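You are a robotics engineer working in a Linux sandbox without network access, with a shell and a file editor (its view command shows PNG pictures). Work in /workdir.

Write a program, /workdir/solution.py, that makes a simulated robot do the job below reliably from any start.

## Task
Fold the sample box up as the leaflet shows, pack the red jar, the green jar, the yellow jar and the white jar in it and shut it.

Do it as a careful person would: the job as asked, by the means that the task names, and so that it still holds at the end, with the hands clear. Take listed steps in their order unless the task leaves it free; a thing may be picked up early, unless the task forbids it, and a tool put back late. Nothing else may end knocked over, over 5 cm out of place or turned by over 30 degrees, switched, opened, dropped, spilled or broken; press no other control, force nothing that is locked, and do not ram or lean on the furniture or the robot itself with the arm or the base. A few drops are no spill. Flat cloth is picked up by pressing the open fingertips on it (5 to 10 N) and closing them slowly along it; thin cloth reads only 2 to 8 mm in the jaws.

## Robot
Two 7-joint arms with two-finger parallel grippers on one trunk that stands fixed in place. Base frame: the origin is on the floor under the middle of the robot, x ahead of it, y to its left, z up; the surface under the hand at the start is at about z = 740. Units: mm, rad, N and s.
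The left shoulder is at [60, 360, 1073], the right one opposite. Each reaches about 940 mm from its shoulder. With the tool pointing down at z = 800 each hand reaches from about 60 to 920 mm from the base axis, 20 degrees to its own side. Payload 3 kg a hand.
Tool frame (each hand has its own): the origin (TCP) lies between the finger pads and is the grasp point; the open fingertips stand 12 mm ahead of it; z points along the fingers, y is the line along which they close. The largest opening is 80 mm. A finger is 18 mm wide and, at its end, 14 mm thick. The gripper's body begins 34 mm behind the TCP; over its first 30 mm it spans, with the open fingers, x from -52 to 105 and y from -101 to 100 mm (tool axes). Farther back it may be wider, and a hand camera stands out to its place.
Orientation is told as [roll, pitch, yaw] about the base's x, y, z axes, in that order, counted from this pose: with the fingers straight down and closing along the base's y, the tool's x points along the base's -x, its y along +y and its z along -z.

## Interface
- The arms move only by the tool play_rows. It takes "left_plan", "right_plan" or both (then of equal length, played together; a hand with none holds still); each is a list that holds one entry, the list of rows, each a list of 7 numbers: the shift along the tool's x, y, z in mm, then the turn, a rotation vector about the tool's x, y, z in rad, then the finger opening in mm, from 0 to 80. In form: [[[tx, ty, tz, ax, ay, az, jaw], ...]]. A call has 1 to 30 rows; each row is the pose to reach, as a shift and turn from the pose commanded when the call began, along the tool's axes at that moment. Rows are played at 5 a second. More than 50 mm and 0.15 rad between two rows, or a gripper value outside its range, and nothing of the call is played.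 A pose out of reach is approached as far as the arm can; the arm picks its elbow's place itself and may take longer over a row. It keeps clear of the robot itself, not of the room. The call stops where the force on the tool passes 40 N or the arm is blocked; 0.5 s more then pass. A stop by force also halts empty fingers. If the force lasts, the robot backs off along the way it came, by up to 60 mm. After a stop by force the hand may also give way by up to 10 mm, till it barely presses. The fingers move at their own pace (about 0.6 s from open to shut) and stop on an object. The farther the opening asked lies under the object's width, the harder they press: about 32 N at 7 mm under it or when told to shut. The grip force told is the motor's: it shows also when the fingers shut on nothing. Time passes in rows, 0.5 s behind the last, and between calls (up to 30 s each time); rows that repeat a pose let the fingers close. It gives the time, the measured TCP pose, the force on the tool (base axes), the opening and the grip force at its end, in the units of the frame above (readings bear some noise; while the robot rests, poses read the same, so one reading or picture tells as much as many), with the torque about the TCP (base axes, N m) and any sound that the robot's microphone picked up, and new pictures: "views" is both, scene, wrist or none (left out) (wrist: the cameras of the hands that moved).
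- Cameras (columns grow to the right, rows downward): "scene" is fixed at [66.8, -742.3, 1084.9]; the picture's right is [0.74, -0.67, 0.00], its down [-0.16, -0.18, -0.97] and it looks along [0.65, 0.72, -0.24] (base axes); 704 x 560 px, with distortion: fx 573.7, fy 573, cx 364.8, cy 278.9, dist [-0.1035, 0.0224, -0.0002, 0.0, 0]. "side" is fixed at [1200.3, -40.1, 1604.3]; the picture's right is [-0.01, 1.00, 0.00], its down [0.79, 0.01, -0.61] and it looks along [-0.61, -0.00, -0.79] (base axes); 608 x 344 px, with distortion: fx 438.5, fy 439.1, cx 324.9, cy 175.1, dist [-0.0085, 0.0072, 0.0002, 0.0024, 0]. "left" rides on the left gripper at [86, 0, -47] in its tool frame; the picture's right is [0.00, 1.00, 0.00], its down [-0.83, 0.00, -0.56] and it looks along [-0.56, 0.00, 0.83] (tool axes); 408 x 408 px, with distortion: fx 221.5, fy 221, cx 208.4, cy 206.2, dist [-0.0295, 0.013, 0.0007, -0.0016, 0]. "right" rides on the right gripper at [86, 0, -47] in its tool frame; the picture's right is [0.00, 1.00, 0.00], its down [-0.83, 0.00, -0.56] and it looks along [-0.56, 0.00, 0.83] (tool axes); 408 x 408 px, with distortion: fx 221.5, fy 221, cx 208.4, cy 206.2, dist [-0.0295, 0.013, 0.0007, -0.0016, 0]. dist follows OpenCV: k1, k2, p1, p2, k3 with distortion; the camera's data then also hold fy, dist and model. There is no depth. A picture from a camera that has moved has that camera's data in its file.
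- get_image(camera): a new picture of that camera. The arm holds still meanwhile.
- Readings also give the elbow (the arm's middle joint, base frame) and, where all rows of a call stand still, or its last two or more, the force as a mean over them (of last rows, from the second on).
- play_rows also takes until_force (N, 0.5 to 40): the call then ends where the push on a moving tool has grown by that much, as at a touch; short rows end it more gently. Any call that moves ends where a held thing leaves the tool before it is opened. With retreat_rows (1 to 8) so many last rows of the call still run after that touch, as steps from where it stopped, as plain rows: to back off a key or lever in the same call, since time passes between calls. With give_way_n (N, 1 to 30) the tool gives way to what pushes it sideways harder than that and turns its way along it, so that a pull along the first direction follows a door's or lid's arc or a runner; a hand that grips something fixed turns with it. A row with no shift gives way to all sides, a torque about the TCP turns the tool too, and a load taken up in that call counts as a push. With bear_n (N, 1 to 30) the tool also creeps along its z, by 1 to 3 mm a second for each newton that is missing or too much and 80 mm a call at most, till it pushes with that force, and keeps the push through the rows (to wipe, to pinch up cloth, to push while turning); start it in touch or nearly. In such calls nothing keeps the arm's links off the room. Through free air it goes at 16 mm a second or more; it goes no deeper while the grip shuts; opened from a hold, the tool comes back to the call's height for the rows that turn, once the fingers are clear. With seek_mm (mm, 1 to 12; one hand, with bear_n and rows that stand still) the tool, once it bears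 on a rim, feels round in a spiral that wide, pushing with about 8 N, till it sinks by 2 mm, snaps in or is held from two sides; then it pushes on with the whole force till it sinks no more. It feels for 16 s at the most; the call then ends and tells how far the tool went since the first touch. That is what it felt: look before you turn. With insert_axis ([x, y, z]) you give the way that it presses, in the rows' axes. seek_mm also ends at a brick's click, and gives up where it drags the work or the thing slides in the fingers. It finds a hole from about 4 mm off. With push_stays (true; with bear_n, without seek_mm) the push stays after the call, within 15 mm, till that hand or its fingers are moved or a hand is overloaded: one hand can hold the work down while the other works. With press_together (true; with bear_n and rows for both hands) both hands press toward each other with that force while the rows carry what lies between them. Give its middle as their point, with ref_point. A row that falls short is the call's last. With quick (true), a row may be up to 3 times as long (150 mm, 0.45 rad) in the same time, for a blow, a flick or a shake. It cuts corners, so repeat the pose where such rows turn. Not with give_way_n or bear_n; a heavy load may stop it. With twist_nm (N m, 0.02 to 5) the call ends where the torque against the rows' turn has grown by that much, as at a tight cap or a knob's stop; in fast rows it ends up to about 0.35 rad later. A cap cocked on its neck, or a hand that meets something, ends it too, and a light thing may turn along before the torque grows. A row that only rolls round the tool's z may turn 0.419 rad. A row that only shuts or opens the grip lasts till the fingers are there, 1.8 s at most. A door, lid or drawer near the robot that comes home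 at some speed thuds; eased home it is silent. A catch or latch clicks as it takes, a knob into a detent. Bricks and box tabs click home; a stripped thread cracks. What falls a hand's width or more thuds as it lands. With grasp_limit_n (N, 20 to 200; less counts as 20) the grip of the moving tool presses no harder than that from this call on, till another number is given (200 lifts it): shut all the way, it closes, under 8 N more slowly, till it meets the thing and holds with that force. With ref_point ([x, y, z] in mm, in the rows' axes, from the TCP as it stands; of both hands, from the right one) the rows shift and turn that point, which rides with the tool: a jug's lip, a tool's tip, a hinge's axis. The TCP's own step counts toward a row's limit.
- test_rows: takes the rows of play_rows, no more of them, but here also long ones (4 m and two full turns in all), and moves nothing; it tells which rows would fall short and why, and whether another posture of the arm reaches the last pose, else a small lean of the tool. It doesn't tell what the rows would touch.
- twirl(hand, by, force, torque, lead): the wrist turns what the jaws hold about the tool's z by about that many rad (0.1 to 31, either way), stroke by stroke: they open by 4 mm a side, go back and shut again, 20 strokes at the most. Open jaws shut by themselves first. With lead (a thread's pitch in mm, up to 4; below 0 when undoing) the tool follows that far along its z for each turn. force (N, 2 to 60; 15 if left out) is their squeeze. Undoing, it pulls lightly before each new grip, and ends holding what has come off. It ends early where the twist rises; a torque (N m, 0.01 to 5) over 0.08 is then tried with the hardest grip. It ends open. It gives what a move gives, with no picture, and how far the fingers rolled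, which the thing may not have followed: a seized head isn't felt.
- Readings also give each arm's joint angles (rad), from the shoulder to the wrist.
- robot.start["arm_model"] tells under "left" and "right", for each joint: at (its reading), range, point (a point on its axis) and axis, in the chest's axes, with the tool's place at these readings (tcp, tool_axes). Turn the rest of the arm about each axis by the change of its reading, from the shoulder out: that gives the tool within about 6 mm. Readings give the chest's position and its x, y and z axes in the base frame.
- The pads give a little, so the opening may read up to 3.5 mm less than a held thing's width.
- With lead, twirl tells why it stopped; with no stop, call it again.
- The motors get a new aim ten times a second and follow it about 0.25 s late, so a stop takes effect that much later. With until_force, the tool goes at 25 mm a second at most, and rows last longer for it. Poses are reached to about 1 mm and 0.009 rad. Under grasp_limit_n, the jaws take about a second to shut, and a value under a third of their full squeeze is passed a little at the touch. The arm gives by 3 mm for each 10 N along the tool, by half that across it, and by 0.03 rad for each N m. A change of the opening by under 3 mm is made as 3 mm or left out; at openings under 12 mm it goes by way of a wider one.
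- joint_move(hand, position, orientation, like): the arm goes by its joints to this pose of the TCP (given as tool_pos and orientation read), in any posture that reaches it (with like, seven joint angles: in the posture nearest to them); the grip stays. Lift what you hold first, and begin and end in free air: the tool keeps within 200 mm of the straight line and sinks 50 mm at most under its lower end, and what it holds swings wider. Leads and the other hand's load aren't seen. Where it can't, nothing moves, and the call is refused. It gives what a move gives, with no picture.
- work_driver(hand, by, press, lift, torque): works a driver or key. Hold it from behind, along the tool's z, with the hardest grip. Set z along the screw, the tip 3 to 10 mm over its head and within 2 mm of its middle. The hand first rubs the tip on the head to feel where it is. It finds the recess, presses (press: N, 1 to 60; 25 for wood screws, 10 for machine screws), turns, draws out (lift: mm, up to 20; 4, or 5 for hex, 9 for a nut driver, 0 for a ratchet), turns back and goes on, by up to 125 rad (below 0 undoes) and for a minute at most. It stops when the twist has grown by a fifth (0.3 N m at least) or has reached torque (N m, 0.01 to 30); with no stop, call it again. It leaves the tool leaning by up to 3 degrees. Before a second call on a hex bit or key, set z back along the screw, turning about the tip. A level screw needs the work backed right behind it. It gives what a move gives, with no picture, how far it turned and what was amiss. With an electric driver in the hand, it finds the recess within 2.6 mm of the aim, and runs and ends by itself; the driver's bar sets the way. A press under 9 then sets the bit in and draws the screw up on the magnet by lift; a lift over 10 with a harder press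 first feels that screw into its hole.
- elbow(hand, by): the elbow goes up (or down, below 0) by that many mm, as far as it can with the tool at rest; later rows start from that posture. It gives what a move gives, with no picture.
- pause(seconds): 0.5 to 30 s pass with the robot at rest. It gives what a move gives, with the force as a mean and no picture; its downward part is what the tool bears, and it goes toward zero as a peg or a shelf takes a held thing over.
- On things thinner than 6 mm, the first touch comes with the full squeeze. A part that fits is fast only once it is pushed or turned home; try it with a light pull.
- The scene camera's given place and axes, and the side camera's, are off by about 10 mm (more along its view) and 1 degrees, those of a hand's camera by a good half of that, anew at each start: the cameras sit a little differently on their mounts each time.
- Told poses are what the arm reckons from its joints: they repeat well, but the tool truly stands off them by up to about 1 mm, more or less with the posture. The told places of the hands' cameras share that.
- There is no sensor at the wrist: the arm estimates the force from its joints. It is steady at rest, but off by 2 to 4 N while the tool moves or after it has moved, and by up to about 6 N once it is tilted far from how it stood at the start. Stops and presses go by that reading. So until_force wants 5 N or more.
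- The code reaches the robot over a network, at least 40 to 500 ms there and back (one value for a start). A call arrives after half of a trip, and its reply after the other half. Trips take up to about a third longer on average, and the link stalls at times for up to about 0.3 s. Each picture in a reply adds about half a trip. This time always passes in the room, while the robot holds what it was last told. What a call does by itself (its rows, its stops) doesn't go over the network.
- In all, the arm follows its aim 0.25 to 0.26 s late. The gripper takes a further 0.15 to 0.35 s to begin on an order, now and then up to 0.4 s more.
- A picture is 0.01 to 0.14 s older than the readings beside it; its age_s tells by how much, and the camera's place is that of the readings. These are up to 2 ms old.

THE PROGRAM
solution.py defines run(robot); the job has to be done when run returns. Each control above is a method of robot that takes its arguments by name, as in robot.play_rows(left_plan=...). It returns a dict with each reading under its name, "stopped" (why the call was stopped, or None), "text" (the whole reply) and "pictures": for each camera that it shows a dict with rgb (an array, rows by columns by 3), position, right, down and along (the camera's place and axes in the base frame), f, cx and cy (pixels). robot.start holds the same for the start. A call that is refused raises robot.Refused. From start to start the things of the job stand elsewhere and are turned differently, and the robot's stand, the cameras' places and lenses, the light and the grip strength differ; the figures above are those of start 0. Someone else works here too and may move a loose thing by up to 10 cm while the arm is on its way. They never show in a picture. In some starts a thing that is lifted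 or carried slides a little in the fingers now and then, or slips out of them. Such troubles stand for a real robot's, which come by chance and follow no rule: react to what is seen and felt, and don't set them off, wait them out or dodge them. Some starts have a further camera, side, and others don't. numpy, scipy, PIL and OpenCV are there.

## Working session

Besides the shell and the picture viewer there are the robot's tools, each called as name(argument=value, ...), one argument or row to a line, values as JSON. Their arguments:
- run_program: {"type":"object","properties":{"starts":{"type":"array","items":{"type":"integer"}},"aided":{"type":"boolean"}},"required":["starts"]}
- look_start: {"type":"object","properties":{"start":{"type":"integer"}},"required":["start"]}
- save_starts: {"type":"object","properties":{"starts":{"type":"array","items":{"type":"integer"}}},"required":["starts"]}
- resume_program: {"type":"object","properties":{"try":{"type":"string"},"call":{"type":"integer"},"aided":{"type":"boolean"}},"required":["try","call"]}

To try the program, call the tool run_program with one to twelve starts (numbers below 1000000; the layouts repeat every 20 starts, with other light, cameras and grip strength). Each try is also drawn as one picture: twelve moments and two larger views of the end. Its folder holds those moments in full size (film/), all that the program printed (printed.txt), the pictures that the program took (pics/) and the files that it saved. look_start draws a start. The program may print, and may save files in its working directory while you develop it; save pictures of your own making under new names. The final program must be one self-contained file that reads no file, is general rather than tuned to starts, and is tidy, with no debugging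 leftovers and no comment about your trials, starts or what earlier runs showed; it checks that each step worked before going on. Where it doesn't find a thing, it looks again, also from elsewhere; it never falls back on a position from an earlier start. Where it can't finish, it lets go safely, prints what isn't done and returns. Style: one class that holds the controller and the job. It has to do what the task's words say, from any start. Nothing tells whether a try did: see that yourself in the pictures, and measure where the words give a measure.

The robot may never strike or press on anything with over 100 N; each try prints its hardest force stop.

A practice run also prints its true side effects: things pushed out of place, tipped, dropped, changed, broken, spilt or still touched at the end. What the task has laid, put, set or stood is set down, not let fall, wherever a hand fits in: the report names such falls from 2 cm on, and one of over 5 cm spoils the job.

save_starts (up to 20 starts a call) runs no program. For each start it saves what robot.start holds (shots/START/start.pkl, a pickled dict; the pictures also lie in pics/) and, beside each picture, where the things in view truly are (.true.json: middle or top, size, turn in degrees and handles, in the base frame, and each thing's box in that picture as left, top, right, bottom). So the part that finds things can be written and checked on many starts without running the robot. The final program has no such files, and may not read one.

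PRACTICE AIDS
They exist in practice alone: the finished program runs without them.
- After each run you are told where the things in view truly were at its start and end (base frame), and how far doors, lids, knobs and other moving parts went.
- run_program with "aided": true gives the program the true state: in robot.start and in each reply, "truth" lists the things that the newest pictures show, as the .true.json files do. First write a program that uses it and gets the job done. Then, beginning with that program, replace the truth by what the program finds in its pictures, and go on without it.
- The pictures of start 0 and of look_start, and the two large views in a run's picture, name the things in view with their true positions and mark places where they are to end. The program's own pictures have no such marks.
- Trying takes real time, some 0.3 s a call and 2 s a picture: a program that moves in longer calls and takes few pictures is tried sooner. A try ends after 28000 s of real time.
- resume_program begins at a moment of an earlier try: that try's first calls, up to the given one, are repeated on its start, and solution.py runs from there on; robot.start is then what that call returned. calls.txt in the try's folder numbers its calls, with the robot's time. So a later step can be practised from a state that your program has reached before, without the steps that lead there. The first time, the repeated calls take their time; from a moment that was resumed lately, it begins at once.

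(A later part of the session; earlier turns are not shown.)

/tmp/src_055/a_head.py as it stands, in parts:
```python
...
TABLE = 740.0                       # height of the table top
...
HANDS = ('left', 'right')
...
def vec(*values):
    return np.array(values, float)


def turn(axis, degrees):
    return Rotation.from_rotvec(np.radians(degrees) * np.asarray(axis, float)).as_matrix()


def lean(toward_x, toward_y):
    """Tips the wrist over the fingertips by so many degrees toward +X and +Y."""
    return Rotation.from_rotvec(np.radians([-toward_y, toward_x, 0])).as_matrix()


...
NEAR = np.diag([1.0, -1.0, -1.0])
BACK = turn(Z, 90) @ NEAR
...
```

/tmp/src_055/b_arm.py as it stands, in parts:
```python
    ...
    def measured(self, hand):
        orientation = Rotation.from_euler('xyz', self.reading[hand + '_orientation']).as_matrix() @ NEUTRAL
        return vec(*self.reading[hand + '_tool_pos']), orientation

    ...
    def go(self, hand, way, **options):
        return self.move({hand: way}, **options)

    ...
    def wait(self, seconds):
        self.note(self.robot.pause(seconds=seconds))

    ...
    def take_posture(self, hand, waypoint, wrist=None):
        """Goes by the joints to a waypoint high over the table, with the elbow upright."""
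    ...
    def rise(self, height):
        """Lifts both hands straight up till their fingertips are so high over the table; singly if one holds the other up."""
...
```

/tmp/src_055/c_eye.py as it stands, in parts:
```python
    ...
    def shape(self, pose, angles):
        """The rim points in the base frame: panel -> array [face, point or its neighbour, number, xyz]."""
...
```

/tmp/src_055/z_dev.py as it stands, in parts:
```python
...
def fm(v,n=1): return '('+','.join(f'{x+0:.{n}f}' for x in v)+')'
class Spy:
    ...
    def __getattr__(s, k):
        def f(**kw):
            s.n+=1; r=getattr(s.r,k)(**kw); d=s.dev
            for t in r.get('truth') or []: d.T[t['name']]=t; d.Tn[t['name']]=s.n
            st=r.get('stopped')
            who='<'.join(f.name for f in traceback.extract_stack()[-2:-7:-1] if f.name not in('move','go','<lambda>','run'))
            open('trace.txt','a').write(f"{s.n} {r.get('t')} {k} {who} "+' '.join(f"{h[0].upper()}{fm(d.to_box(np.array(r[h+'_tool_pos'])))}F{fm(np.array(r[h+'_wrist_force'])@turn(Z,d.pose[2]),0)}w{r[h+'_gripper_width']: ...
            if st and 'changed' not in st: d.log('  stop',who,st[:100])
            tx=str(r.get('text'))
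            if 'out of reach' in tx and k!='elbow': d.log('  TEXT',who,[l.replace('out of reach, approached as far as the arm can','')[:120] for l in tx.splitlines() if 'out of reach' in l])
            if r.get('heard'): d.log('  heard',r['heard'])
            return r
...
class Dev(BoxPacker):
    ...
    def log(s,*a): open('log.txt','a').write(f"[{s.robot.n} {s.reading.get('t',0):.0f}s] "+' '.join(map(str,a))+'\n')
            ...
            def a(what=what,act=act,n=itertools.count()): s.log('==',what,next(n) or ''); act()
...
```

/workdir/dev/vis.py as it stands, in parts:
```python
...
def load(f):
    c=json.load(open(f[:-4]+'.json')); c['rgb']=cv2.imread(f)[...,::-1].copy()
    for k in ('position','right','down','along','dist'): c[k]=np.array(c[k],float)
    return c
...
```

View /tmp/m.png

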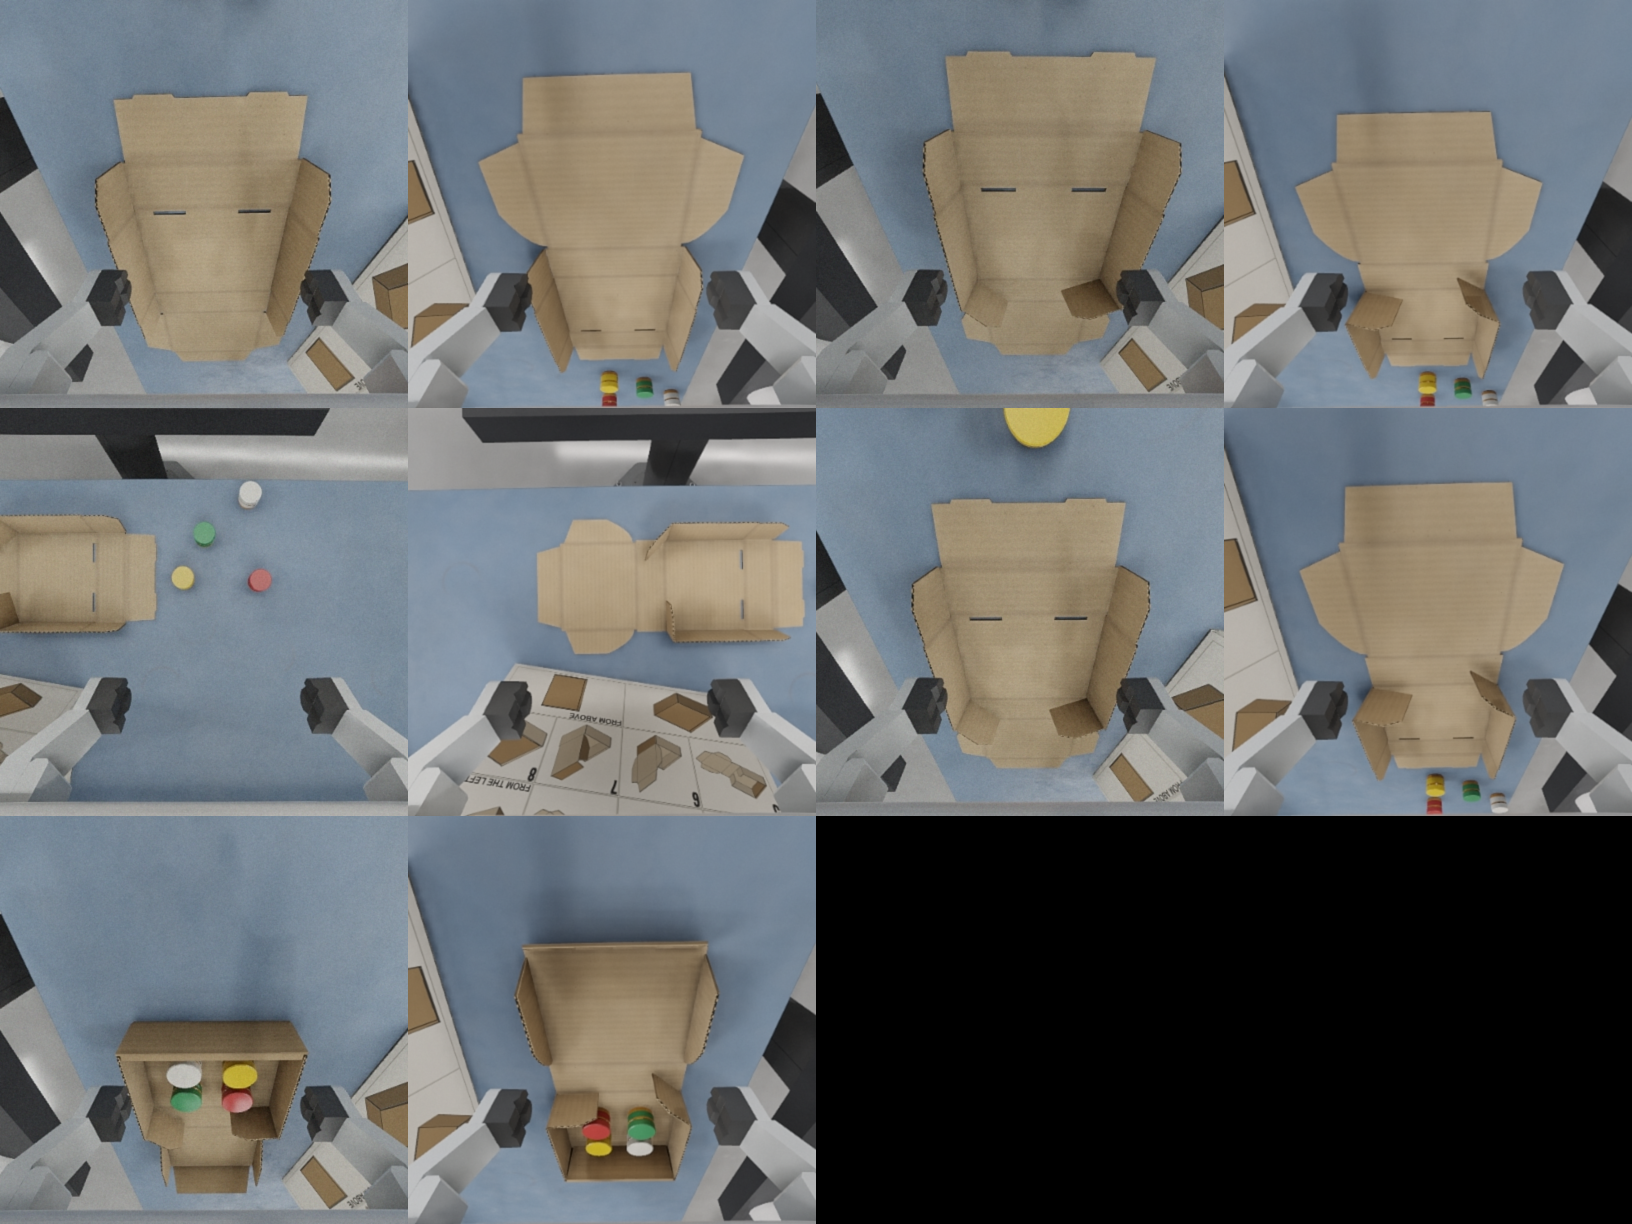

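```bash
cd /workdir && python3 - <<'E'
import pickle,numpy as np
np.set_printoptions(precision=3,suppress=True)
s=pickle.load(open('shots/0/start.pkl','rb'))
print([k for k in s])
for h in ('left','right'):
    m=s['arm_model'][h]; print(h, m.keys() if isinstance(m,dict) else type(m))
    for k,v in m.items():
        if isinstance(v,list) and isinstance(v[0],dict):
            for j in v: print(j)
        else: print(k,v)
E
ls dev; ls shots; grep -h "out of reach\|TEXT" runs/0[45]*/log.txt | sed 's/^\[[0-9 s]*\]//' | cut -c1-150 | sed 's/row [0-9]*//g; s/short by [0-9.]*.*//' | sort | uniq -c | sort -rn | head -30; grep -l blocked runs/*/log.txt
```

```text
['stopped', 'text', 't', 'left_tool_pos', 'left_orientation', 'left_wrist_force', 'left_torque', 'left_gripper_width', 'left_gripper_force', 'left_joint angles', 'left_elbow', 'right_tool_pos', 'right_orientation', 'right_wrist_force', 'right_torque', 'right_gripper_width', 'right_gripper_force', 'right_joint angles', 'right_elbow', 'chest position', 'chest axes', 'pictures', 'arm_model']
left dict_keys(['at', 'range', 'point', 'axis', 'slides', 'tcp', 'tool_axes'])
at [0.01361, -0.08552, 0.05445, 2.23455, 0.00559, 0.99239, 0.06475]
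range [[-2.86234, 2.86234], [-1.72788, 1.72788], [-2.86234, 2.86234], [0.10472, 3.03687], [-2.86234, 2.86234], [-0.57596, 3.12414], [-3.64774, 2.07694]]
point [[60.0, 360.0, 0.0], [60.0, 360.0, 0.0], [33.0, 360.4, 314.8], [115.0, 354.8, 321.9], [480.9, 330.6, 181.1], [480.9, 330.6, 181.1], [568.7, 324.9, 74.1]]
axis [[0.0, 0.0, -1.0], [0.0137, 0.9999, 0.0], [0.0854, -0.0012, -0.9963], [0.0678, 0.9977, 0.0046], [-0.8356, 0.0542, 0.5466], [0.0648, 0.9979, 0.0], [-0.0001, 0.0, 1.0]]
slides [False, False, False, False, False, False, False]
tcp [568.7, 324.9, -25.9]
tool_axes [[-1.0, 0.0001, -0.0001], [0.0001, 1.0, 0.0], [0.0001, 0.0, -1.0]]
right dict_keys(['at', 'range', 'point', 'axis', 'slides', 'tcp', 'tool_axes'])
at [0.18937, 0.12776, 0.07679, 1.97432, -0.01152, 1.03934, 0.27122]
range [[-2.86234, 2.86234], [-1.72788, 1.72788], [-2.86234, 2.86234], [0.10472, 3.03687], [-2.86234, 2.86234], [-0.57596, 3.12414], [-3.64774, 2.07694]]
point [[60.0, -360.0, 0.0], [60.0, -360.0, 0.0], [99.6, -352.4, 313.4], [178.5, -330.8, 302.9], [538.0, -231.8, 179.6], [538.0, -231.8, 179.6], [622.8, -208.3, 72.7]]
axis [[0.0, 0.0, 1.0], [-0.1882, 0.9821, 0.0], [0.1252, 0.024, 0.9918], [-0.2624, 0.9649, 0.0098], [0.8308, 0.231, -0.5064], [-0.268, 0.9634, -0.0001], [0.0005, 0.0001, -1.0]]
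slides [False, False, False, False, False, False, False]
tcp [622.9, -208.3, -27.3]
tool_axes [[-1.0, 0.0, -0.0005], [0.0, 1.0, 0.0001], [0.0005, 0.0001, -1.0]]
G
L
LL
S
arm.py
clr.py
e1.py
e10.py
e11.py
e12.py
e13.py
e14.py
e15.py
e16.py
e17.py
e18.py
e19.py
e2.py
e20.py
e21.py
e22.py
e23.py
e24.py
e3.py
e4.py
e5.py
e6.py
e7.py
e8.py
e9.py
feas.py
lay.py
lib.py
mk
mont.py
off.py
t_cal.py
t_out.py
vis.py
x
0
1
10
11
12
13
14
15
16
17
18
19
2
3
4
5
6
7
8
9
     31    TEXT perch<look<look<succeeds ['right hand out of reach, approached as far as the arm can: ']
     30    TEXT perch<look<look<succeeds ['left hand out of reach, approached as far as the arm can: ']
      8    TEXT play<look_down<find_jars<pick_up ['left hand :  (: the arm is stretched; 
      7    TEXT perch<look<look<slide<slide ['left hand out of reach, approached as far as the arm can: ']
      5    TEXT play<let_go<let_go ['left hand :  (: the arm is stretched; 
      4    TEXT perch<survey<survey<a ['left hand out of reach, approached as far as the arm can: ']
      2    TEXT rise<perch<look ['right hand out of reach, approached as far as the arm can:  (: joint 6, 7 at its end (1 is at the shoulder); short
      2    TEXT play<touch<tumble ['left hand :  (: the arm is stretched; 
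      2    TEXT perch<look<look<look_at_wall<succeeds ['left hand out of reach, approached as far as the arm can: ']
      1 left hand out of reach, approached as far as the arm can:  (: the arm is stretched; 
      1    TEXT play<tumble<experiment ['left hand :  (: the arm is stretched; 
      1    TEXT play<shots<experiment ['left hand :  (: the arm is stretched; 
      1    TEXT play<fold_ears<a ['right hand :  (: joint 6 at its end (1 is at the shoulder); 
      1    TEXT perch<survey<survey<a ['right hand out of reach, approached as far as the arm can: ']
      1    TEXT perch<look<look<slide<slide ['right hand out of reach, approached as far as the arm can: ']
runs/026_start2/log.txt
runs/056_start39/log.txt
runs/056_start41/log.txt
runs/056_start42/log.txt
```

```bash
cd /workdir && cat dev/arm.py dev/clr.py dev/feas.py | cut -c1-220; grep blocked runs/026_start2/log.txt | cut -c1-200; echo; for d in runs/05[0-6]_*; do awk -v d=$d '/find_edge<lift_edge/ && !n {n=1; print d, $5, $6}' $d/trace.txt 2>/dev/null | cut -c1-150; grep -m1 -A3 "== lift the near" $d/log.txt | grep -o "slide.*" | head -1; done 2>/dev/null | head -70
```

```text
import numpy as np
from scipy.spatial.transform import Rotation as Rot
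DH=[(0,0,0),(0,0,-90),(0,316,90),(82.5,0,90),(-82.5,384,-90),(0,0,90),(88,0,90)]
LO=np.array([-2.86,-1.73,-2.86,-3.037,-2.86,0.017,-2.86]); HI=np.array([2.86,1.73,2.86,-0.105,2.86,3.717,2.86])
def panda(h,q):
    q=np.array(q,float); s=-1 if h=='left' else 1
    return np.array([s*q[0],q[1],s*q[2],-q[3],s*q[4],np.pi-q[5],s*q[6]+np.pi/4])
def told(h,p):
    s=-1 if h=='left' else 1
    return np.array([s*p[0],p[1],s*p[2],-p[3],s*p[4],np.pi-p[5],s*(p[6]-np.pi/4)])
def fk(h,p):
    T=np.eye(4); T[:3,3]=(60,360 if h=='left' else -360,1073); out=[]
    for (a,d,al),t in zip(DH,p):
        ca,sa,c,s=np.cos(np.radians(al)),np.sin(np.radians(al)),np.cos(t),np.sin(t)
        T=T@np.array([[c,-s,0,a],[s*ca,c*ca,-sa,-d*sa],[s*sa,c*sa,ca,d*ca],[0,0,0,1]]); out.append(T)
    E=np.eye(4); E[:3,:3]=Rot.from_euler('z',135,degrees=True).as_matrix(); E[2,3]=207
    out.append(T@E); return out
SPH={0:[(0,0,-120,62),(0,0,-200,70),(0,0,-290,85),(0,-30,0,55),(0,-75,0,55)],1:[(0,0,30,55),(0,0,75,55),(0,-120,0,57),(0,-170,0,57)],
 2:[(0,0,-60,52),(0,0,-100,58),(80,60,0,52),(80,20,0,52)],3:[(0,0,20,52),(0,0,60,52),(-80,95,0,56),(-80,60,0,52)],
 4:[(0,30,0,50),(0,82,0,48),(0,0,-220,55),(0,52,-180,42),(0,80,-140,30),(0,85,-110,30),(0,90,-80,32),(0,92,-50,36)],
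 5:[(0,0,0,48),(45,0,0,48),(88,35,0,45),(88,0,0,45),(88,-20,0,45)],6:[(0,0,75,45),(35,35,82,28),(48,48,85,24)],
 7:[(0,y,z,27) for y in(-75,-38,0,38,75) for z in(-60,-78)]+[(-35,0,-65,22),(88,0,-60,22),(50,0,-85,14),(0,0,0,14),(0,0,-20,24)]}
def spheres(h,p):
    F=fk(h,p); o=[]
    for k,L in SPH.items():
        L=np.array(L,float); o.append(np.c_[L[:,:3]@F[k][:3,:3].T+F[k][:3,3],L[:,3],np.full(len(L),k+1)])
    return np.vstack(o)
def gap(pl,pr):
    a,b=spheres('left',pl),spheres('right',pr)
    D=np.linalg.norm(a[:,None,:3]-b[None,:,:3],axis=-1)-a[:,None,3]-b[None,:,3]; i,j=np.unravel_index(D.argmin(),D.shape)
    return D[i,j],int(a[i,4]),int(b[j,4])
def ik(h,P,R,p0,bias=0.0,it=60):
    p=np.array(p0,float)
    for i in range(it):
        F=fk(h,p); T=F[-1]; e=np.r_[(P-T[:3,3])/300,Rot.from_matrix(R@T[:3,:3].T).as_rotvec()]
        J=np.array([np.r_[np.cross(f[:3,2],T[:3,3]-f[:3,3])/300,f[:3,2]] for f in F[:7]]).T
        Ji=J.T@np.linalg.inv(J@J.T+1e-3*np.eye(6)); n=np.linalg.norm(e)
        dq=Ji@(e*min(1,0.3/max(n,1e-9)))
        if bias: dq+=(np.eye(7)-Ji@J)@(np.array([0,0,-p[2],0,0,0,0])*bias)*(i<it-10)
        p=np.clip(p+dq,LO,HI)
        if n<1e-4 and not bias: break
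    return p,np.linalg.norm(e[:3])*300
def ik6(h,P,R,q3,p0,it=40):
    p=np.array(p0,float); p[2]=q3; idx=[0,1,3,4,5,6]
    for i in range(it):
        F=fk(h,p); T=F[-1]; e=np.r_[(P-T[:3,3])/300,Rot.from_matrix(R@T[:3,:3].T).as_rotvec()]
        n=np.linalg.norm(e)
        if n<1e-4: break
        J=np.array([np.r_[np.cross(F[k][:3,2],T[:3,3]-F[k][:3,3])/300,F[k][:3,2]] for k in idx]).T
        p[idx]+=J.T@np.linalg.solve(J@J.T+2e-3*np.eye(6),e*min(1,0.5/n)); p=np.clip(p,LO,HI)
    return p,n*300
if __name__=='__main__':
    import sys
    np.set_printoptions(precision=2,suppress=True,linewidth=200)
    for r in np.loadtxt(sys.argv[1]):
        pl,pr=panda('left',r[1:8]),panda('right',r[8:15])
        print(int(r[0]),'L',pl,fk('left',pl)[-1][:3,3].round(),'R',pr,fk('right',pr)[-1][:3,3].round(),'%.0f %d %d'%gap(pl,pr))
import sys; sys.path.insert(0,'/workdir/dev')
from arm import *
def rz(d): return Rot.from_euler('z', d, degrees=True).as_matrix()
def lean(lx,ly): return Rot.from_rotvec(np.radians([-ly,lx,0])).as_matrix()
D=np.diag([1.,-1,-1]); V=lambda *a:np.array(a,float)
def sol(h,B,P,R,sw=0):
    bR=rz(B[2]); p=V(B[0],B[1],740)+bR@(V(*P)-R@V(0,0,12)); Rw=bR@R
    sy=360 if h=='left' else -360; az=np.arctan2(p[1]-sy,p[0]-60)
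    yaw=np.arctan2(-Rw[1,0],-Rw[0,0]); s=sw if h=='left' else -sw
    q0=V(az,0.6,0,-1.9,0,2.5,az-yaw+np.pi/4)
    q,e=ik(h,p,Rw,q0,bias=0.3,it=30)
    if sw:
        for i in range(6):
            q[2]+=0.6*(s-q[2]); q,e=ik(h,p,Rw,q,it=10)
    return q,e
def ev(B,L,Rs,sw=0):
    ql,el=sol('left',B,*L,sw); best=(1e9,); em=0
    for R in Rs:
        qr,er=sol('right',B,*R,sw); g=gap(ql,qr); em=max(em,er)
        if g[0]<best[0]: best=(*g,R[0][0])
    return '%4.0f(%d,%d,%4d)'%best+('L!' if el>2 else '  ')+('R!' if em>2 else '  ')
if __name__=='__main__':
    Bs=[(450,-60,180),(460,-200,180),(530,-230,180),(600,-230,180),(600,-40,180),(460,80,180),(600,0,180)]
    print(Bs)
    for sw in (0,0.4):
      for l1,l2 in((12,0),(12,12),(20,12)):
        print('S1',sw,l1,l2,*[ev(B,((0,-60,3),lean(0,-l1)@rz(-90)@D),[((x,55,z),lean(0,l2)@rz(90)@D) for x,z in((154,1),(130,45),(-130,45),(-154,1))],sw) for B in Bs])
      for l1,l2 in((6,8),(6,20),(15,20)):
        print('S4',sw,l1,l2,*[ev(B,((0,160,3),lean(0,-l1)@rz(-90)@D),[((x,240,z),lean(0,l2)@rz(90)@D) for x,z in((136,1),(96,33),(70,27),(0,60),(-70,27),(-136,1))],sw) for B in Bs])
      print('S3',sw,*[ev(B,((0,-60,40),D),[((86,40,32),lean(0,30)@rz(90)@D)],sw) for B in Bs])
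import sys; sys.path.insert(0,'/workdir/dev')
import arm
from lib import *
from multiprocessing import Pool
RR=rz(90)@D; RL=rz(-90)@D
def w(B,P,R):
    bR=rz(B[2]); return V(B[0],B[1],740)+bR@(V(*P)-R@V(0,0,12)),bR@R
ST={
 'far':[(((0,-60,3),lean(0,-14)@RL),((x,55,z),lean(0,12)@RR)) for x,z in((-162,1),(-130,45))],
 'near':[(((0,-60,3),lean(0,-14)@RL),((x,55,z),lean(0,12)@RR)) for x,z in((162,1),(130,45))]+[(((0,-165,3),lean(0,-12)@RL),((150,0,20),lean(0,12)@RR))],
 'bear':[(((0,-165,3),lean(0,-12)@RL),((s*x,y,z),lean(s*lx,ly)@D)) for s in(1,-1) for x,y,z,lx,ly in((112,112,8,17,8),(55,45,20,0,16),(112,112,80,17,8))],
 'fear':[(((s*x,-y,z),lean(s*lx,-ly)@D),((0,170,3),lean(0,12)@RR)) for s in(1,-1) for x,y,z,lx,ly in((112,112,8,17,8),(55,45,20,0,16),(112,112,80,17,8))],
 'front':[((P,D),((86.5,40,32),lean(0,30)@RR)) for P in((48,-214,1),(0,-62,61),(0,-73,25))],
 'fwing':[(((0,152,3),lean(0,-18)@RL),(P,R)) for P,R in(((-150,243,1),lean(0,20)@RR),((-60,243,17),lean(0,20)@RR),((0,340,1),D),((0,255,30),lean(0,20)@RR))],
 'nwing':[(((0,152,3),lean(0,-18)@RL),(P,R)) for P,R in(((150,243,1),lean(0,20)@RR),((120,243,80),lean(0,20)@RR),((60,243,17),lean(0,20)@RR))],
 'close':[(((0,-70,56),RH),(P,R)) for P,R in(((0,280,22),rx(-20)@D),((0,120,190),rx(55)@D),((0,310,70),lean(0,48)@D),((0,80,175),lean(0,55)@D),((0,45,65),lean(0,60)@D),((0,38,44),lean(0,9)@D))],
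}
def margin(q): return min((q-LO).min(),(HI-q).min())
def ev(a):
    st,B=a; g=1e9; ml=mr=9
    for L,R in ST[st]:
        ql,el=solve('left',*w(B,*L)); qr,er=solve('right',*w(B,*R))
        ml=min(ml,margin(ql) if el<1 else -1); mr=min(mr,margin(qr) if er<1 else -1)
        if ql[3]>-0.75: ml=min(ml,0)
        if qr[3]>-0.75: mr=min(mr,0)
        g=min(g,arm.gap(ql,qr)[0])
    return '%4.0f%s%s'%(g,'L' if ml<0.03 else 'l' if ml<0.12 else ' ','R' if mr<0.03 else 'r' if mr<0.12 else ' ')
if __name__=='__main__':
    Y=(50,0,-50,-100,-150,-200,-250,-300); X=(400,440,480,520,560,600)
    with Pool(2) as p:
        for a in range(0,len(ST),2):
            S=list(ST)[a:a+2]; print(S,Y)
            for x in X: print(x,' | '.join(''.join(p.map(ev,[(s,(x,y,180)) for y in Y])) for s in S))
  stopped: stopped in row 1 (left hand): the arm was blocked (forearm on the othe
  stopped: stopped in row 3 (left hand): the arm was blocked (arm near the other 

runs/054_start15 L(-0.6,-52.8,17.3)F(4,-4,23)w80q0.3 R(162.4,48.5,14.2)F(-1,0,2)w0q0.8
runs/054_start18 L(-0.4,-53.7,16.8)F(3,-4,22)w80q0.4 R(161.6,48.2,14.6)F(-0,0,3)w0q0.3
runs/054_start19 L(-0.4,-52.8,16.9)F(4,-5,22)w80q0.4 R(161.4,48.9,15.0)F(1,-1,0)w0q-1.0
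slide (520,-160,180)
runs/054_start23 L(-0.4,-53.8,16.7)F(4,-1,22)w80q0.4 R(162.2,48.9,14.4)F(0,1,0)w0q0.7
slide (514,-84,180)
runs/054_start25 L(-1.2,-53.1,16.5)F(6,-5,23)w80q0.3 R(161.7,48.0,14.3)F(2,-1,0)w0q0.7
slide (520,-178,180)
runs/054_start8 L(-1.7,-53.3,17.0)F(5,-5,22)w80q0.4 R(162.1,48.7,14.9)F(-1,-0,0)w0q0.6
slide (520,-55,180)
runs/055_start31 L(-1.3,-53.8,16.7)F(4,-3,21)w80q0.4 R(162.2,48.8,14.5)F(-1,-1,3)w0q0.5
slide (567,-88,180)
runs/055_start32 L(-0.2,-53.6,16.7)F(3,-5,20)w80q0.3 R(161.7,49.4,14.0)F(-1,0,1)w0q0.7
slide (518,-98,180)
runs/055_start33 L(-1.3,-52.6,16.6)F(4,-2,21)w79q0.4 R(161.4,48.2,15.2)F(-4,-1,0)w0q0.5
runs/055_start34 L(-0.5,-52.6,16.4)F(4,-3,22)w80q0.4 R(162.1,48.6,13.9)F(-1,2,1)w0q0.7
slide (520,-118,180)
runs/055_start35 L(-2.0,-53.2,16.8)F(5,-3,23)w80q0.4 R(161.9,48.7,15.1)F(-0,2,-0)w0q0.4
runs/055_start36 L(-0.6,-52.6,16.8)F(4,-3,22)w80q0.4 R(162.2,49.3,14.7)F(-1,3,2)w0q0.5
slide (520,-55,180)
runs/056_start37 L(-1.4,-53.8,17.1)F(3,-4,23)w80q0.4 R(161.9,48.5,15.2)F(-0,0,0)w0q0.6
slide (520,-98,180)
runs/056_start38 L(-0.9,-52.5,16.7)F(4,-3,22)w80q0.3 R(161.2,47.7,16.0)F(1,3,-2)w0q0.3
runs/056_start39 L(-1.2,-52.9,16.3)F(3,-2,22)w80q0.4 R(161.4,48.8,15.4)F(1,1,0)w0q0.2
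slide (520,-160,180)
runs/056_start40 L(-0.8,-53.1,16.7)F(4,-5,22)w80q0.4 R(161.6,48.5,15.7)F(1,-1,3)w0q0.5
slide (563,-133,180)
runs/056_start41 L(-1.3,-52.7,16.9)F(6,-5,21)w80q0.3 R(162.4,48.3,14.7)F(0,-0,2)w0q0.8
slide (520,-192,180)
runs/056_start42 L(-0.3,-53.7,16.7)F(2,-2,21)w80q0.3 R(162.7,49.1,16.1)F(-0,0,-2)w0q0.8
runs/056_start43 L(-0.9,-53.8,16.6)F(5,-4,22)w80q0.4 R(162.2,48.5,14.6)F(1,2,2)w0q0.6
slide (514,-82,180)
runs/056_start44 L(-0.5,-54.3,16.8)F(3,-4,21)w79q0.3 R(161.8,48.7,15.9)F(-0,-1,3)w0q0.8
slide (520,-123,180)
```

```bash
cd /workdir && python3 - <<'E'
s=open('src/z_dev.py').read()
s=s.replace("""            if st and 'changed' not in st""","""            if 'left_joint angles' in r: open('joints.txt','a').write(f"{s.n} "+' '.join(str(x) for h in HANDS for x in r[h+'_joint angles'])+'\\n')
            if st and 'blocked' in st: d.log('  FULL',st)
            if st and 'changed' not in st""")
open('src/z_dev.py','w').write(s)
E
ls runs/056_start41/state_* | head -5; sed -n 36,54p runs/056_start41/trace.txt | cut -c1-170
dev/x runs/056_start41/state_052.pkl <<'E'
print(s.reading['text'])
s.wait(0.5)
s.robot.get_image(camera='scene')
try: s.robot.get_image(camera='side')
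except Exception as e: print(e)
E
```

```text
runs/056_start41/state_013.pkl
runs/056_start41/state_025.pkl
runs/056_start41/state_040.pkl
runs/056_start41/state_052.pkl
runs/056_start41/state_071.pkl
36 48.5 play_rows play<let_go<let_go L(-1.4,-53.9,17.3)F(2,1,1)w80q0.3 R(161.4,58.1,87.6)F(-0,-1,-1)w0q0.6  
37 50.2 play_rows play<rise<perch<look L(-0.6,-54.0,151.1)F(1,-0,-1)w80q0.3 R(161.3,57.9,151.4)F(-1,0,-0)w0q0.5  
38 52.4 play_rows play<perch<look<look L(-0.7,-130.6,152.2)F(1,1,-1)w80q0.2 R(0.6,245.2,151.3)F(-1,-1,1)w80q0.3  
39 None get_image photos<perch<look<look<succeeds   
40 None get_image photos<perch<look<look<succeeds   
41 54.9 play_rows play<slide<slide<make_room L(0.4,-157.9,75.7)F(0,0,0)w0q0.3 R(0.3,151.5,75.1)F(-1,0,0)w0q0.4  
42 None get_image photos<check_unmoved<slide<slide<make_room   
43 None get_image photos<check_unmoved<slide<slide<make_room   
44 56.7 play_rows play<slide<slide<make_room L(0.2,-157.7,18.7)F(2,1,0)w0q0.3 R(-0.0,151.3,18.5)F(0,0,1)w0q0.3  
45 59.4 play_rows play<slide<slide<make_room L(-0.0,-157.6,16.4)F(1,-0,4)w0q0.2 R(0.1,151.6,15.5)F(-1,-1,2)w0q0.3  
46 60.9 play_rows play<slide<slide<make_room L(-0.0,-157.6,16.3)F(3,-1,8)w0q0.2 R(0.3,151.9,15.3)F(1,-1,8)w0q0.3  
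47 62.7 play_rows play<slide<slide<make_room L(23.4,-156.9,16.4)F(-4,-1,7)w0q0.2 R(1.7,152.4,15.7)F(-1,0,9)w0q0.3  
48 64.5 play_rows play<rise<perch<look L(1.7,-157.4,146.9)F(2,0,-2)w0q0.3 R(0.4,151.2,149.1)F(-1,-1,-1)w0q0.6  
49 66.3 play_rows play<perch<look<look L(0.4,-129.4,152.8)F(1,-1,-1)w80q0.3 R(-0.6,245.4,152.5)F(-1,1,0)w80q0.5  
50 67.2 elbow perch<look<look<slide<slide L(0.5,-129.5,152.7)F(1,-1,-1)w80q0.3 R(-0.6,245.3,152.4)F(-1,1,1)w80q0.5  
51 None get_image photos<perch<look<look<slide   
52 None get_image photos<perch<look<look<slide   
53 69.4 play_rows play<hold<start_side L(0.3,-53.4,42.9)F(2,-1,0)w80q0.3 R(-3.4,245.0,152.5)F(0,-1,-0)w80q0.5  
54 None get_image photos<check_unmoved<hold<start_side<a   
```

resume_program(
  try="056_start41",
  call=64,
)

```text
start 41: the program ran to its end; ended at 86 s after 3 calls; force stops 0; side effects: sample box is still touched; picture: runs/057_start41/film.png
truly, at the start (base frame, mm): sample box middle [571.0, -194.0, 741.0], turned 170.0 degrees; red jar middle [571.0, 113.0, 755.0], turned -90.0 degrees; sample box inside top [571.0, -195.0, 743.0], turned 170.0 degrees; green jar middle [587.0, 230.0, 755.0], turned -165.0 degrees; yellow jar middle [456.0, 171.0, 755.0], turned 79.0 degrees; white jar middle [721.0, 157.0, 755.0], turned 53.0 degrees; sample box left side middle [683.0, -214.0, 741.0], turned to -0.0 degrees (shut 90.0, open 0.0); sample box left front ear middle [701.0, -113.0, 741.0], turned to -0.0 degrees (shut 90.0, open 0.0); sample box front wall middle [590.0, -92.0, 741.0], turned to -0.0 degrees (shut 90.0, open 0.0); sample box wall top middle [595.0, -63.0, 741.0], turned to -0.0 degrees (shut 90.0, open 0.0); sample box inner wall middle [601.0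, -34.0, 741.0], turned to -0.0 degrees (shut 90.0, open 0.0); box leaflet middle [843.0, -326.0, 873.0], turned -90.0 degrees; sample box left back ear middle [664.0, -315.0, 741.0], turned to 0.0 degrees (shut 90.0, open 0.0); sample box back wall middle [553.0, -295.0, 741.0], turned to -0.0 degrees (shut 90.0, open 0.0); sample box right side middle [460.0, -173.0, 741.0], turned to -0.0 degrees (shut 90.0, open 0.0); sample box right front ear middle [479.0, -72.0, 741.0], turned to -0.0 degrees (shut 90.0, open 0.0)
truly, at the end (base frame, mm): sample box middle [526.0, -197.0, 741.0], turned 179.0 degrees; red jar middle [571.0, 113.0, 755.0], turned -90.0 degrees; sample box inside top [526.0, -198.0, 743.0], turned 179.0 degrees; green jar middle [587.0, 230.0, 755.0], turned -165.0 degrees; yellow jar middle [456.0, 171.0, 755.0], turned 79.0 degrees; white jar middle [721.0, 157.0, 755.0], turned 53.0 degrees; sample box front wall middle [528.0, -93.0, 741.0], turned to 0.0 degrees (shut 90.0, open 0.0); sample box right side middle [413.0, -194.0, 741.0], turned to 0.0 degrees (shut 90.0, open 0.0); sample box right back ear middle [410.0, -296.0, 742.0], turned to 0.0 degrees (shut 90.0, open 0.0); sample box wall top middle [529.0, -63.0, 742.0], turned to -0.1 degrees (shut 90.0, open 0.0); sample box inner wall middle [530.0, -34.0, 742.0], turned to 0.1 degrees (shut 90.0, open 0.0); sample box left front ear middle [641.0, -97.0, 742.0], turned to 0.0 degrees (shut 90.0, open 0.0); sample box right front ear middle [415.0, -91.0, 742.0], turned to 0.0 degrees (shut 90.0, open 0.0); sample box left side middle [639.0, -199.0, 742.0], turned to 0.0 degrees (shut 90.0, open 0.0); sample box back wall middle [523.0, -300.0, 741.0], turned to 0.0 degrees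 (shut 90.0, open 0.0); sample box right lid wing middle [419.0, -399.0, 742.0], turned to 0.1 degrees (shut 90.0, open 0.0)
truly, parts that move: sample box left side turns from 90 (shut) to 0 (open) degrees: -0 at the start, -0 to -0 on the way, 0 at the end; sample box left front ear turns from 90 (shut) to 0 (open) degrees: -0 at the start, -0 to -0 on the way, 0 at the end; sample box front wall turns from 90 (shut) to 0 (open) degrees: -0 at the start, -0 to -0 on the way, 0 at the end; sample box wall top turns from 90 (shut) to 0 (open) degrees: -0 at the start, -0.1 to -0 on the way, -0.1 at the end; sample box inner wall turns from 90 (shut) to 0 (open) degrees: -0 at the start, -0 to 0.1 on the way, 0.1 at the end; sample box left back ear turns from 90 (shut) to 0 (open) degrees: 0 at the start, 0 to 0 on the way, 0 at the end; sample box back wall turns from 90 (shut) to 0 (open) degrees: -0 at the start, -0 to -0 on the way, 0 at the end; sample box right side turns from 90 (shut) to 0 (open) degrees: -0 at the start, -0 to -0 on the way, 0 at the end
t: 85.1
left_tool_pos: [527.5, -141.0, 756.7]
left_orientation: [0.003, -0.246, -1.597]
left_wrist_force: [-4.5, 5.8, 21.1]
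left_still pressing with: 22
left_torque: [0.12, -0.13, 0.08]
left_gripper_width: 80.1
left_gripper_force: 0.0
left_joint angles: [0.499, 0.867, 0.316, 1.747, -0.122, 0.4, -0.798]
left_elbow: [304.0, 198.1, 1218.0]
right_tool_pos: [362.8, -238.7, 755.4]
right_orientation: [-0.005, -0.209, 1.546]
right_wrist_force: [-0.3, 0.3, 1.3]
right_torque: [-0.01, 0.05, -0.09]
right_gripper_width: 0.0
right_gripper_force: 28.5
right_joint angles: [-0.363, 0.461, 0.817, 2.784, 1.162, -0.154, -2.327]
right_elbow: [260.0, -371.9, 1331.2]
right joints allow a turn about the tool's z of: [0.0, -3.491]
the right forearm leant on something, up to 20 N
chest position: [-0.3, 0.0, 1073.0]
chest axes: [[1.0, 0.0, 0.0004], [0.0, 1.0, -0.0002], [-0.0004, 0.0002, 1.0]]
stops so far: 3
stopped in row 5 (left hand): the arm was blocked (forearm on the other arm); the commanded pose is now the measured one
```

```bash
cd /workdir && cat runs/057_start41/joints.txt; python3 dev/arm.py <(cat runs/057_start41/joints.txt runs/057_start41/joints.txt); ls runs/057_start41/pics; python3 - <<'E'
import cv2,glob,numpy as np
fs=sorted(glob.glob('/workdir/runs/057_start41/pics/*.png'))
fs=[f for f in fs if 'scene' in f or 'side' in f][-2:]
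print(fs)
ims=[cv2.imread(f) for f in fs]
ims=[cv2.resize(a,None,fx=700/a.shape[0],fy=700/a.shape[0]) for a in ims]
cv2.imwrite('/tmp/m.png',np.hstack(ims))
E
```

```text
1 0.499 0.867 0.314 1.745 -0.122 0.401 -0.798 -0.363 0.463 0.817 2.784 1.162 -0.154 -2.327
1 L [-0.5   0.87 -0.31 -1.75  0.12  2.74  1.58] [ 529. -141.  757.] R [-0.36  0.46  0.82 -2.78  1.16  3.3  -1.54] [ 363. -239.  755.] 76 8 8
1 L [-0.5   0.87 -0.31 -1.75  0.12  2.74  1.58] [ 529. -141.  757.] R [-0.36  0.46  0.82 -2.78  1.16  3.3  -1.54] [ 363. -239.  755.] 76 8 8
080_scene.json
080_scene.png
081_side.json
081_side.png
['/workdir/runs/057_start41/pics/080_scene.png', '/workdir/runs/057_start41/pics/081_side.png']
```

View /tmp/m.png

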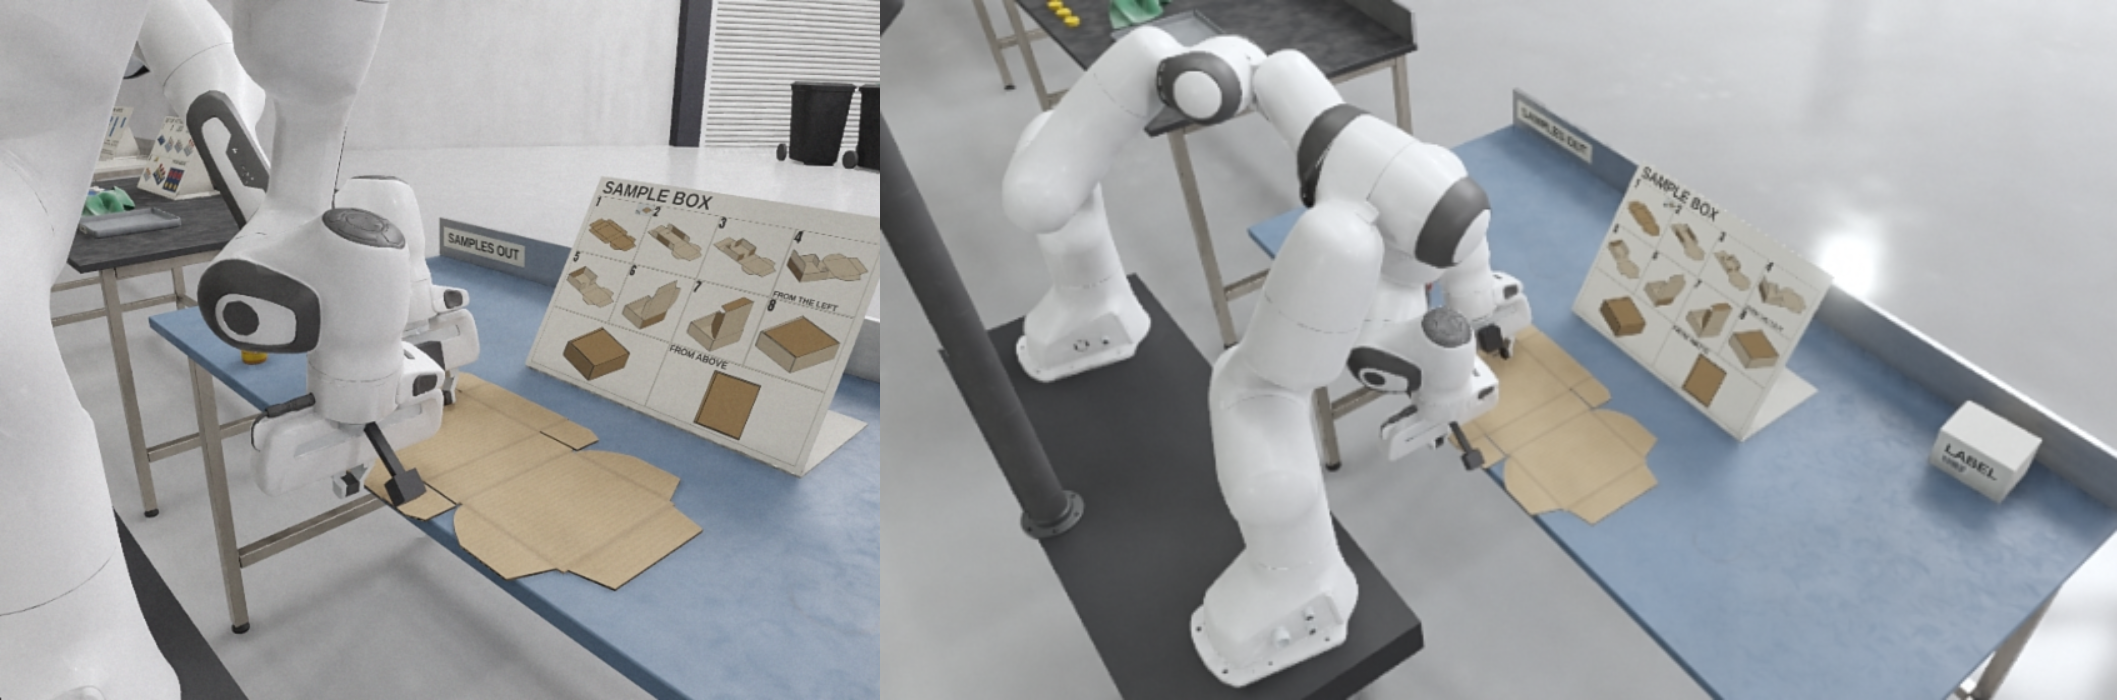

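```bash
cd /workdir && python3 - <<'E'
s=open('src/z_dev.py').read()
s=s.replace("""            if st and 'blocked' in st: d.log('  FULL',st)
""","""            for l in str(r.get('text')).splitlines():
                if l and not re.match(r'(t:|left_|right_|chest|stops so|stopped|heard|(left|right) joints allow|(left|right) hand out of reach|truth|picture)',l) and k!='get_image': d.log('  NOTE',who,l[:150])
""")
open('src/z_dev.py','w').write(s)
E
dev/x <<'E'
s.pose=vec(0,0,180)
for tag,tool in (('wing',lean(0,20)@BACK),('ear',lean(17,8)@NEAR),('upright',BACK)):
    yf=-450
    def wp(r,z): 
        xf=60+np.sqrt(r*r-(yf+360)**2)
        R=turn(Z,180)@tool
        p=vec(xf,yf,0)+207*R[:,2]*(1,1,0); p[2]=TABLE+z
        return p,R,0
    s.rise(280)
    s.take_posture('right',wp(420,280))
    for r in (400,370,350,335,320,305,290,275):
        try:
            s.go('right',wp(r,100)); s.go('right',wp(r,24),step=15,rest=3)
            q=s.reading['right_joint angles']
            s.log(tag,r,fm(q,2),'err',fm(s.measured('right')[0]-wp(r,24)[0]),'F',fm(s.reading['right_wrist_force']))
        except RuntimeError as e: s.log(tag,r,e,fm(s.reading['right_joint angles'],2))
    s.go('right',wp(400,100))
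E
```

```text
(no output)
```

run_program(
  starts=[2],
  aided=true,
)

```text
start 2: the program ran to its end; ended at 107 s after 56 calls; force stops 0; side effects: none; picture: runs/058_start2/film.png
truly, at the start (base frame, mm): sample box middle [470.0, -57.0, 741.0], turned 180.0 degrees; red jar middle [502.0, 350.0, 755.0], turned -162.0 degrees; sample box inside top [470.0, -58.0, 743.0], turned 180.0 degrees; green jar middle [417.0, 248.0, 755.0], turned 177.0 degrees; yellow jar middle [497.0, 210.0, 755.0], turned -104.0 degrees; white jar middle [342.0, 332.0, 755.0], turned 156.0 degrees; box leaflet middle [766.0, -203.0, 873.0], turned -100.0 degrees; sample box left side middle [583.0, -57.0, 741.0], turned to -0.0 degrees (shut 90.0, open 0.0); sample box left front ear middle [584.0, 45.0, 741.0], turned to -0.0 degrees (shut 90.0, open 0.0); sample box left back ear middle [582.0, -160.0, 741.0], turned to 0.0 degrees (shut 90.0, open 0.0); sample box front wall middle [471.0, 47.0, 741.0], turned to -0.0 degrees (shut 90.0, open 0.0); sample box back wall middle [469.0, -160.0, 741.0], turned to -0.0 degrees (shut 90.0, open 0.0); sample box wall top middle [471.0, 76.0, 741.0], turned to -0.0 degrees (shut 90.0, open 0.0); sample box inner wall middle [471.0, 106.0, 741.0], turned to -0.0 degrees (shut 90.0, open 0.0); sample box left lid wing middle [571.0, -262.0, 741.0], turned to 0.0 degrees (shut 90.0, open 0.0); sample box lid middle [469.0, -258.0, 741.0], turned to 0.0 degrees (shut 90.0, open 0.0)
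truly, at the end (base frame, mm): sample box middle [470.0, -57.0, 741.0], turned 180.0 degrees; red jar middle [502.0, 350.0, 755.0], turned -162.0 degrees; sample box inside top [470.0, -58.0, 743.0], turned 180.0 degrees; green jar middle [417.0, 248.0, 755.0], turned 177.0 degrees; yellow jar middle [497.0, 210.0, 755.0], turned -104.0 degrees; white jar middle [342.0, 332.0, 755.0], turned 156.0 degrees; sample box lid flap middle [468.0, -351.0, 741.0], turned to 0.0 degrees (shut 90.0, open 0.0); sample box lid middle [469.0, -258.0, 741.0], turned to 0.0 degrees (shut 90.0, open 0.0); sample box right lid wing middle [366.0, -261.0, 741.0], turned to 0.0 degrees (shut 90.0, open 0.0); sample box left lid wing middle [571.0, -262.0, 741.0], turned to 0.0 degrees (shut 90.0, open 0.0); sample box back wall middle [469.0, -160.0, 741.0], turned to -0.0 degrees (shut 90.0, open 0.0); sample box right back ear middle [356.0, -158.0, 741.0], turned to 0.0 degrees (shut 90.0, open 0.0); sample box left back ear middle [582.0, -160.0, 741.0], turned to 0.0 degrees (shut 90.0, open 0.0); box leaflet middle [766.0, -203.0, 873.0], turned -100.0 degrees; sample box right side middle [357.0, -56.0, 741.0], turned to -0.0 degrees (shut 90.0, open 0.0); sample box left side middle [583.0, -57.0, 741.0], turned to -0.0 degrees (shut 90.0, open 0.0)
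truly, parts that move: sample box left side turns from 90 (shut) to 0 (open) degrees: -0 at the start, -0 to -0 on the way, -0 at the end; sample box left front ear turns from 90 (shut) to 0 (open) degrees: -0 at the start, -0 to -0 on the way, -0 at the end; sample box left back ear turns from 90 (shut) to 0 (open) degrees: 0 at the start, 0 to 0 on the way, 0 at the end; sample box front wall turns from 90 (shut) to 0 (open) degrees: -0 at the start, -0 to -0 on the way, -0 at the end; sample box back wall turns from 90 (shut) to 0 (open) degrees: -0 at the start, -0 to -0 on the way, -0 at the end; sample box wall top turns from 90 (shut) to 0 (open) degrees: -0 at the start, -0 to -0 on the way, -0 at the end; sample box inner wall turns from 90 (shut) to 0 (open) degrees: -0 at the start, -0 to -0 on the way, -0 at the end; sample box left lid wing turns from 90 (shut) to 0 (open) degrees: 0 at the start, 0 to 0 on the way, 0 at the end
```

```bash
cd /workdir && cat runs/058_start2/log.txt | cut -c1-220
```

```text
[3 8s] wing 400 (0.14,0.35,-0.19,2.58,1.08,0.47,-2.65) err (-0.2,-0.2,0.2) F (-2.9,0.6,0.9)
[5 12s] wing 370 (0.14,0.31,-0.18,2.66,1.15,0.44,-2.71) err (0.0,-0.2,0.6) F (-1.7,1.6,0.3)
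[7 15s] wing 350 (0.14,0.29,-0.17,2.71,1.20,0.43,-2.77) err (-0.2,0.2,0.0) F (-1.9,3.4,1.1)
[9 18s] wing 335 (0.20,0.27,-0.22,2.75,1.25,0.43,-2.81) err (-0.3,0.4,-0.1) F (-0.1,2.5,0.2)
[11 22s] wing 320 (0.21,0.26,-0.24,2.78,1.29,0.42,-2.86) err (-0.1,0.3,-0.2) F (-1.1,2.8,0.1)
[13 25s] wing 305 (0.24,0.24,-0.26,2.82,1.33,0.42,-2.90) err (0.1,0.1,0.5) F (-2.2,2.0,-0.8)
[15 28s] wing 290 (0.28,0.22,-0.30,2.85,1.38,0.42,-2.95) err (-0.3,-0.2,0.0) F (-1.6,1.7,0.3)
[17 33s] wing 275 (-0.68,0.23,0.61,2.91,1.26,0.23,-2.91) err (-0.4,0.3,0.0) F (-1.0,2.2,0.9)
[22 43s] ear 400 (-0.13,0.46,0.11,2.40,1.69,0.10,-1.71) err (-0.2,0.3,-0.2) F (-1.2,0.5,-1.8)
[24 47s] ear 370 (-0.11,0.42,0.09,2.46,1.85,0.12,-1.88) err (0.3,-0.1,-0.1) F (-2.1,1.5,0.0)
[26 50s] ear 350 (-0.11,0.39,0.08,2.51,1.95,0.13,-1.98) err (0.2,-0.1,-0.2) F (-2.4,1.3,-0.6)
[28 53s] ear 335 (-0.11,0.37,0.07,2.54,2.02,0.14,-2.05) err (-0.1,0.0,0.0) F (-1.3,0.3,-1.2)
[30 57s] ear 320 (-0.15,0.36,0.09,2.57,2.08,0.14,-2.14) err (0.5,0.4,-0.2) F (-1.6,1.4,-0.9)
[32 60s] ear 305 (-0.15,0.34,0.09,2.60,2.14,0.16,-2.20) err (0.3,-0.1,-0.1) F (-1.5,3.8,-0.5)
[34 65s] ear 290 (-0.20,0.32,0.11,2.63,2.20,0.16,-2.29) err (0.2,-0.5,-0.7) F (-1.9,1.1,-1.6)
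[36 68s] ear 275 (-0.21,0.30,0.11,2.67,2.25,0.18,-2.35) err (0.3,-0.1,0.1) F (-1.0,0.7,-0.9)
[41 78s] upright 400 (-0.20,0.35,-0.02,2.68,0.04,0.12,-1.83) err (-0.2,-0.1,0.2) F (-0.9,1.7,1.7)
[43 82s] upright 370 (-0.23,0.31,-0.01,2.77,0.04,0.07,-1.84) err (0.1,0.3,0.3) F (-2.3,1.3,0.7)
[45 85s] upright 350 (-0.25,0.29,-0.00,2.83,0.04,0.03,-1.86) err (-0.1,0.1,0.0) F (-1.0,0.9,-0.7)
[47 89s] upright 335 (-0.26,0.27,0.00,2.87,0.04,-0.00,-1.87) err (0.2,0.1,0.1) F (-1.9,0.5,0.7)
[49 92s] upright 320 (-0.28,0.26,0.01,2.91,0.04,-0.03,-1.89) err (-0.1,0.0,-0.3) F (-0.6,0.4,0.1)
[51 95s] upright 305 (-0.30,0.25,0.01,2.95,0.05,-0.06,-1.91) err (0.4,0.2,0.3) F (-2.0,0.8,1.0)
[53 101s] upright 290 (0.94,0.46,-0.87,2.82,1.56,0.35,-3.00) err (-0.2,0.0,0.0) F (-2.0,1.3,0.6)
[55 105s] upright 275 (0.94,0.45,-0.86,2.85,1.62,0.34,-3.06) err (-0.3,0.5,-0.5) F (-1.2,0.4,-0.6)
[56 107s] end
```

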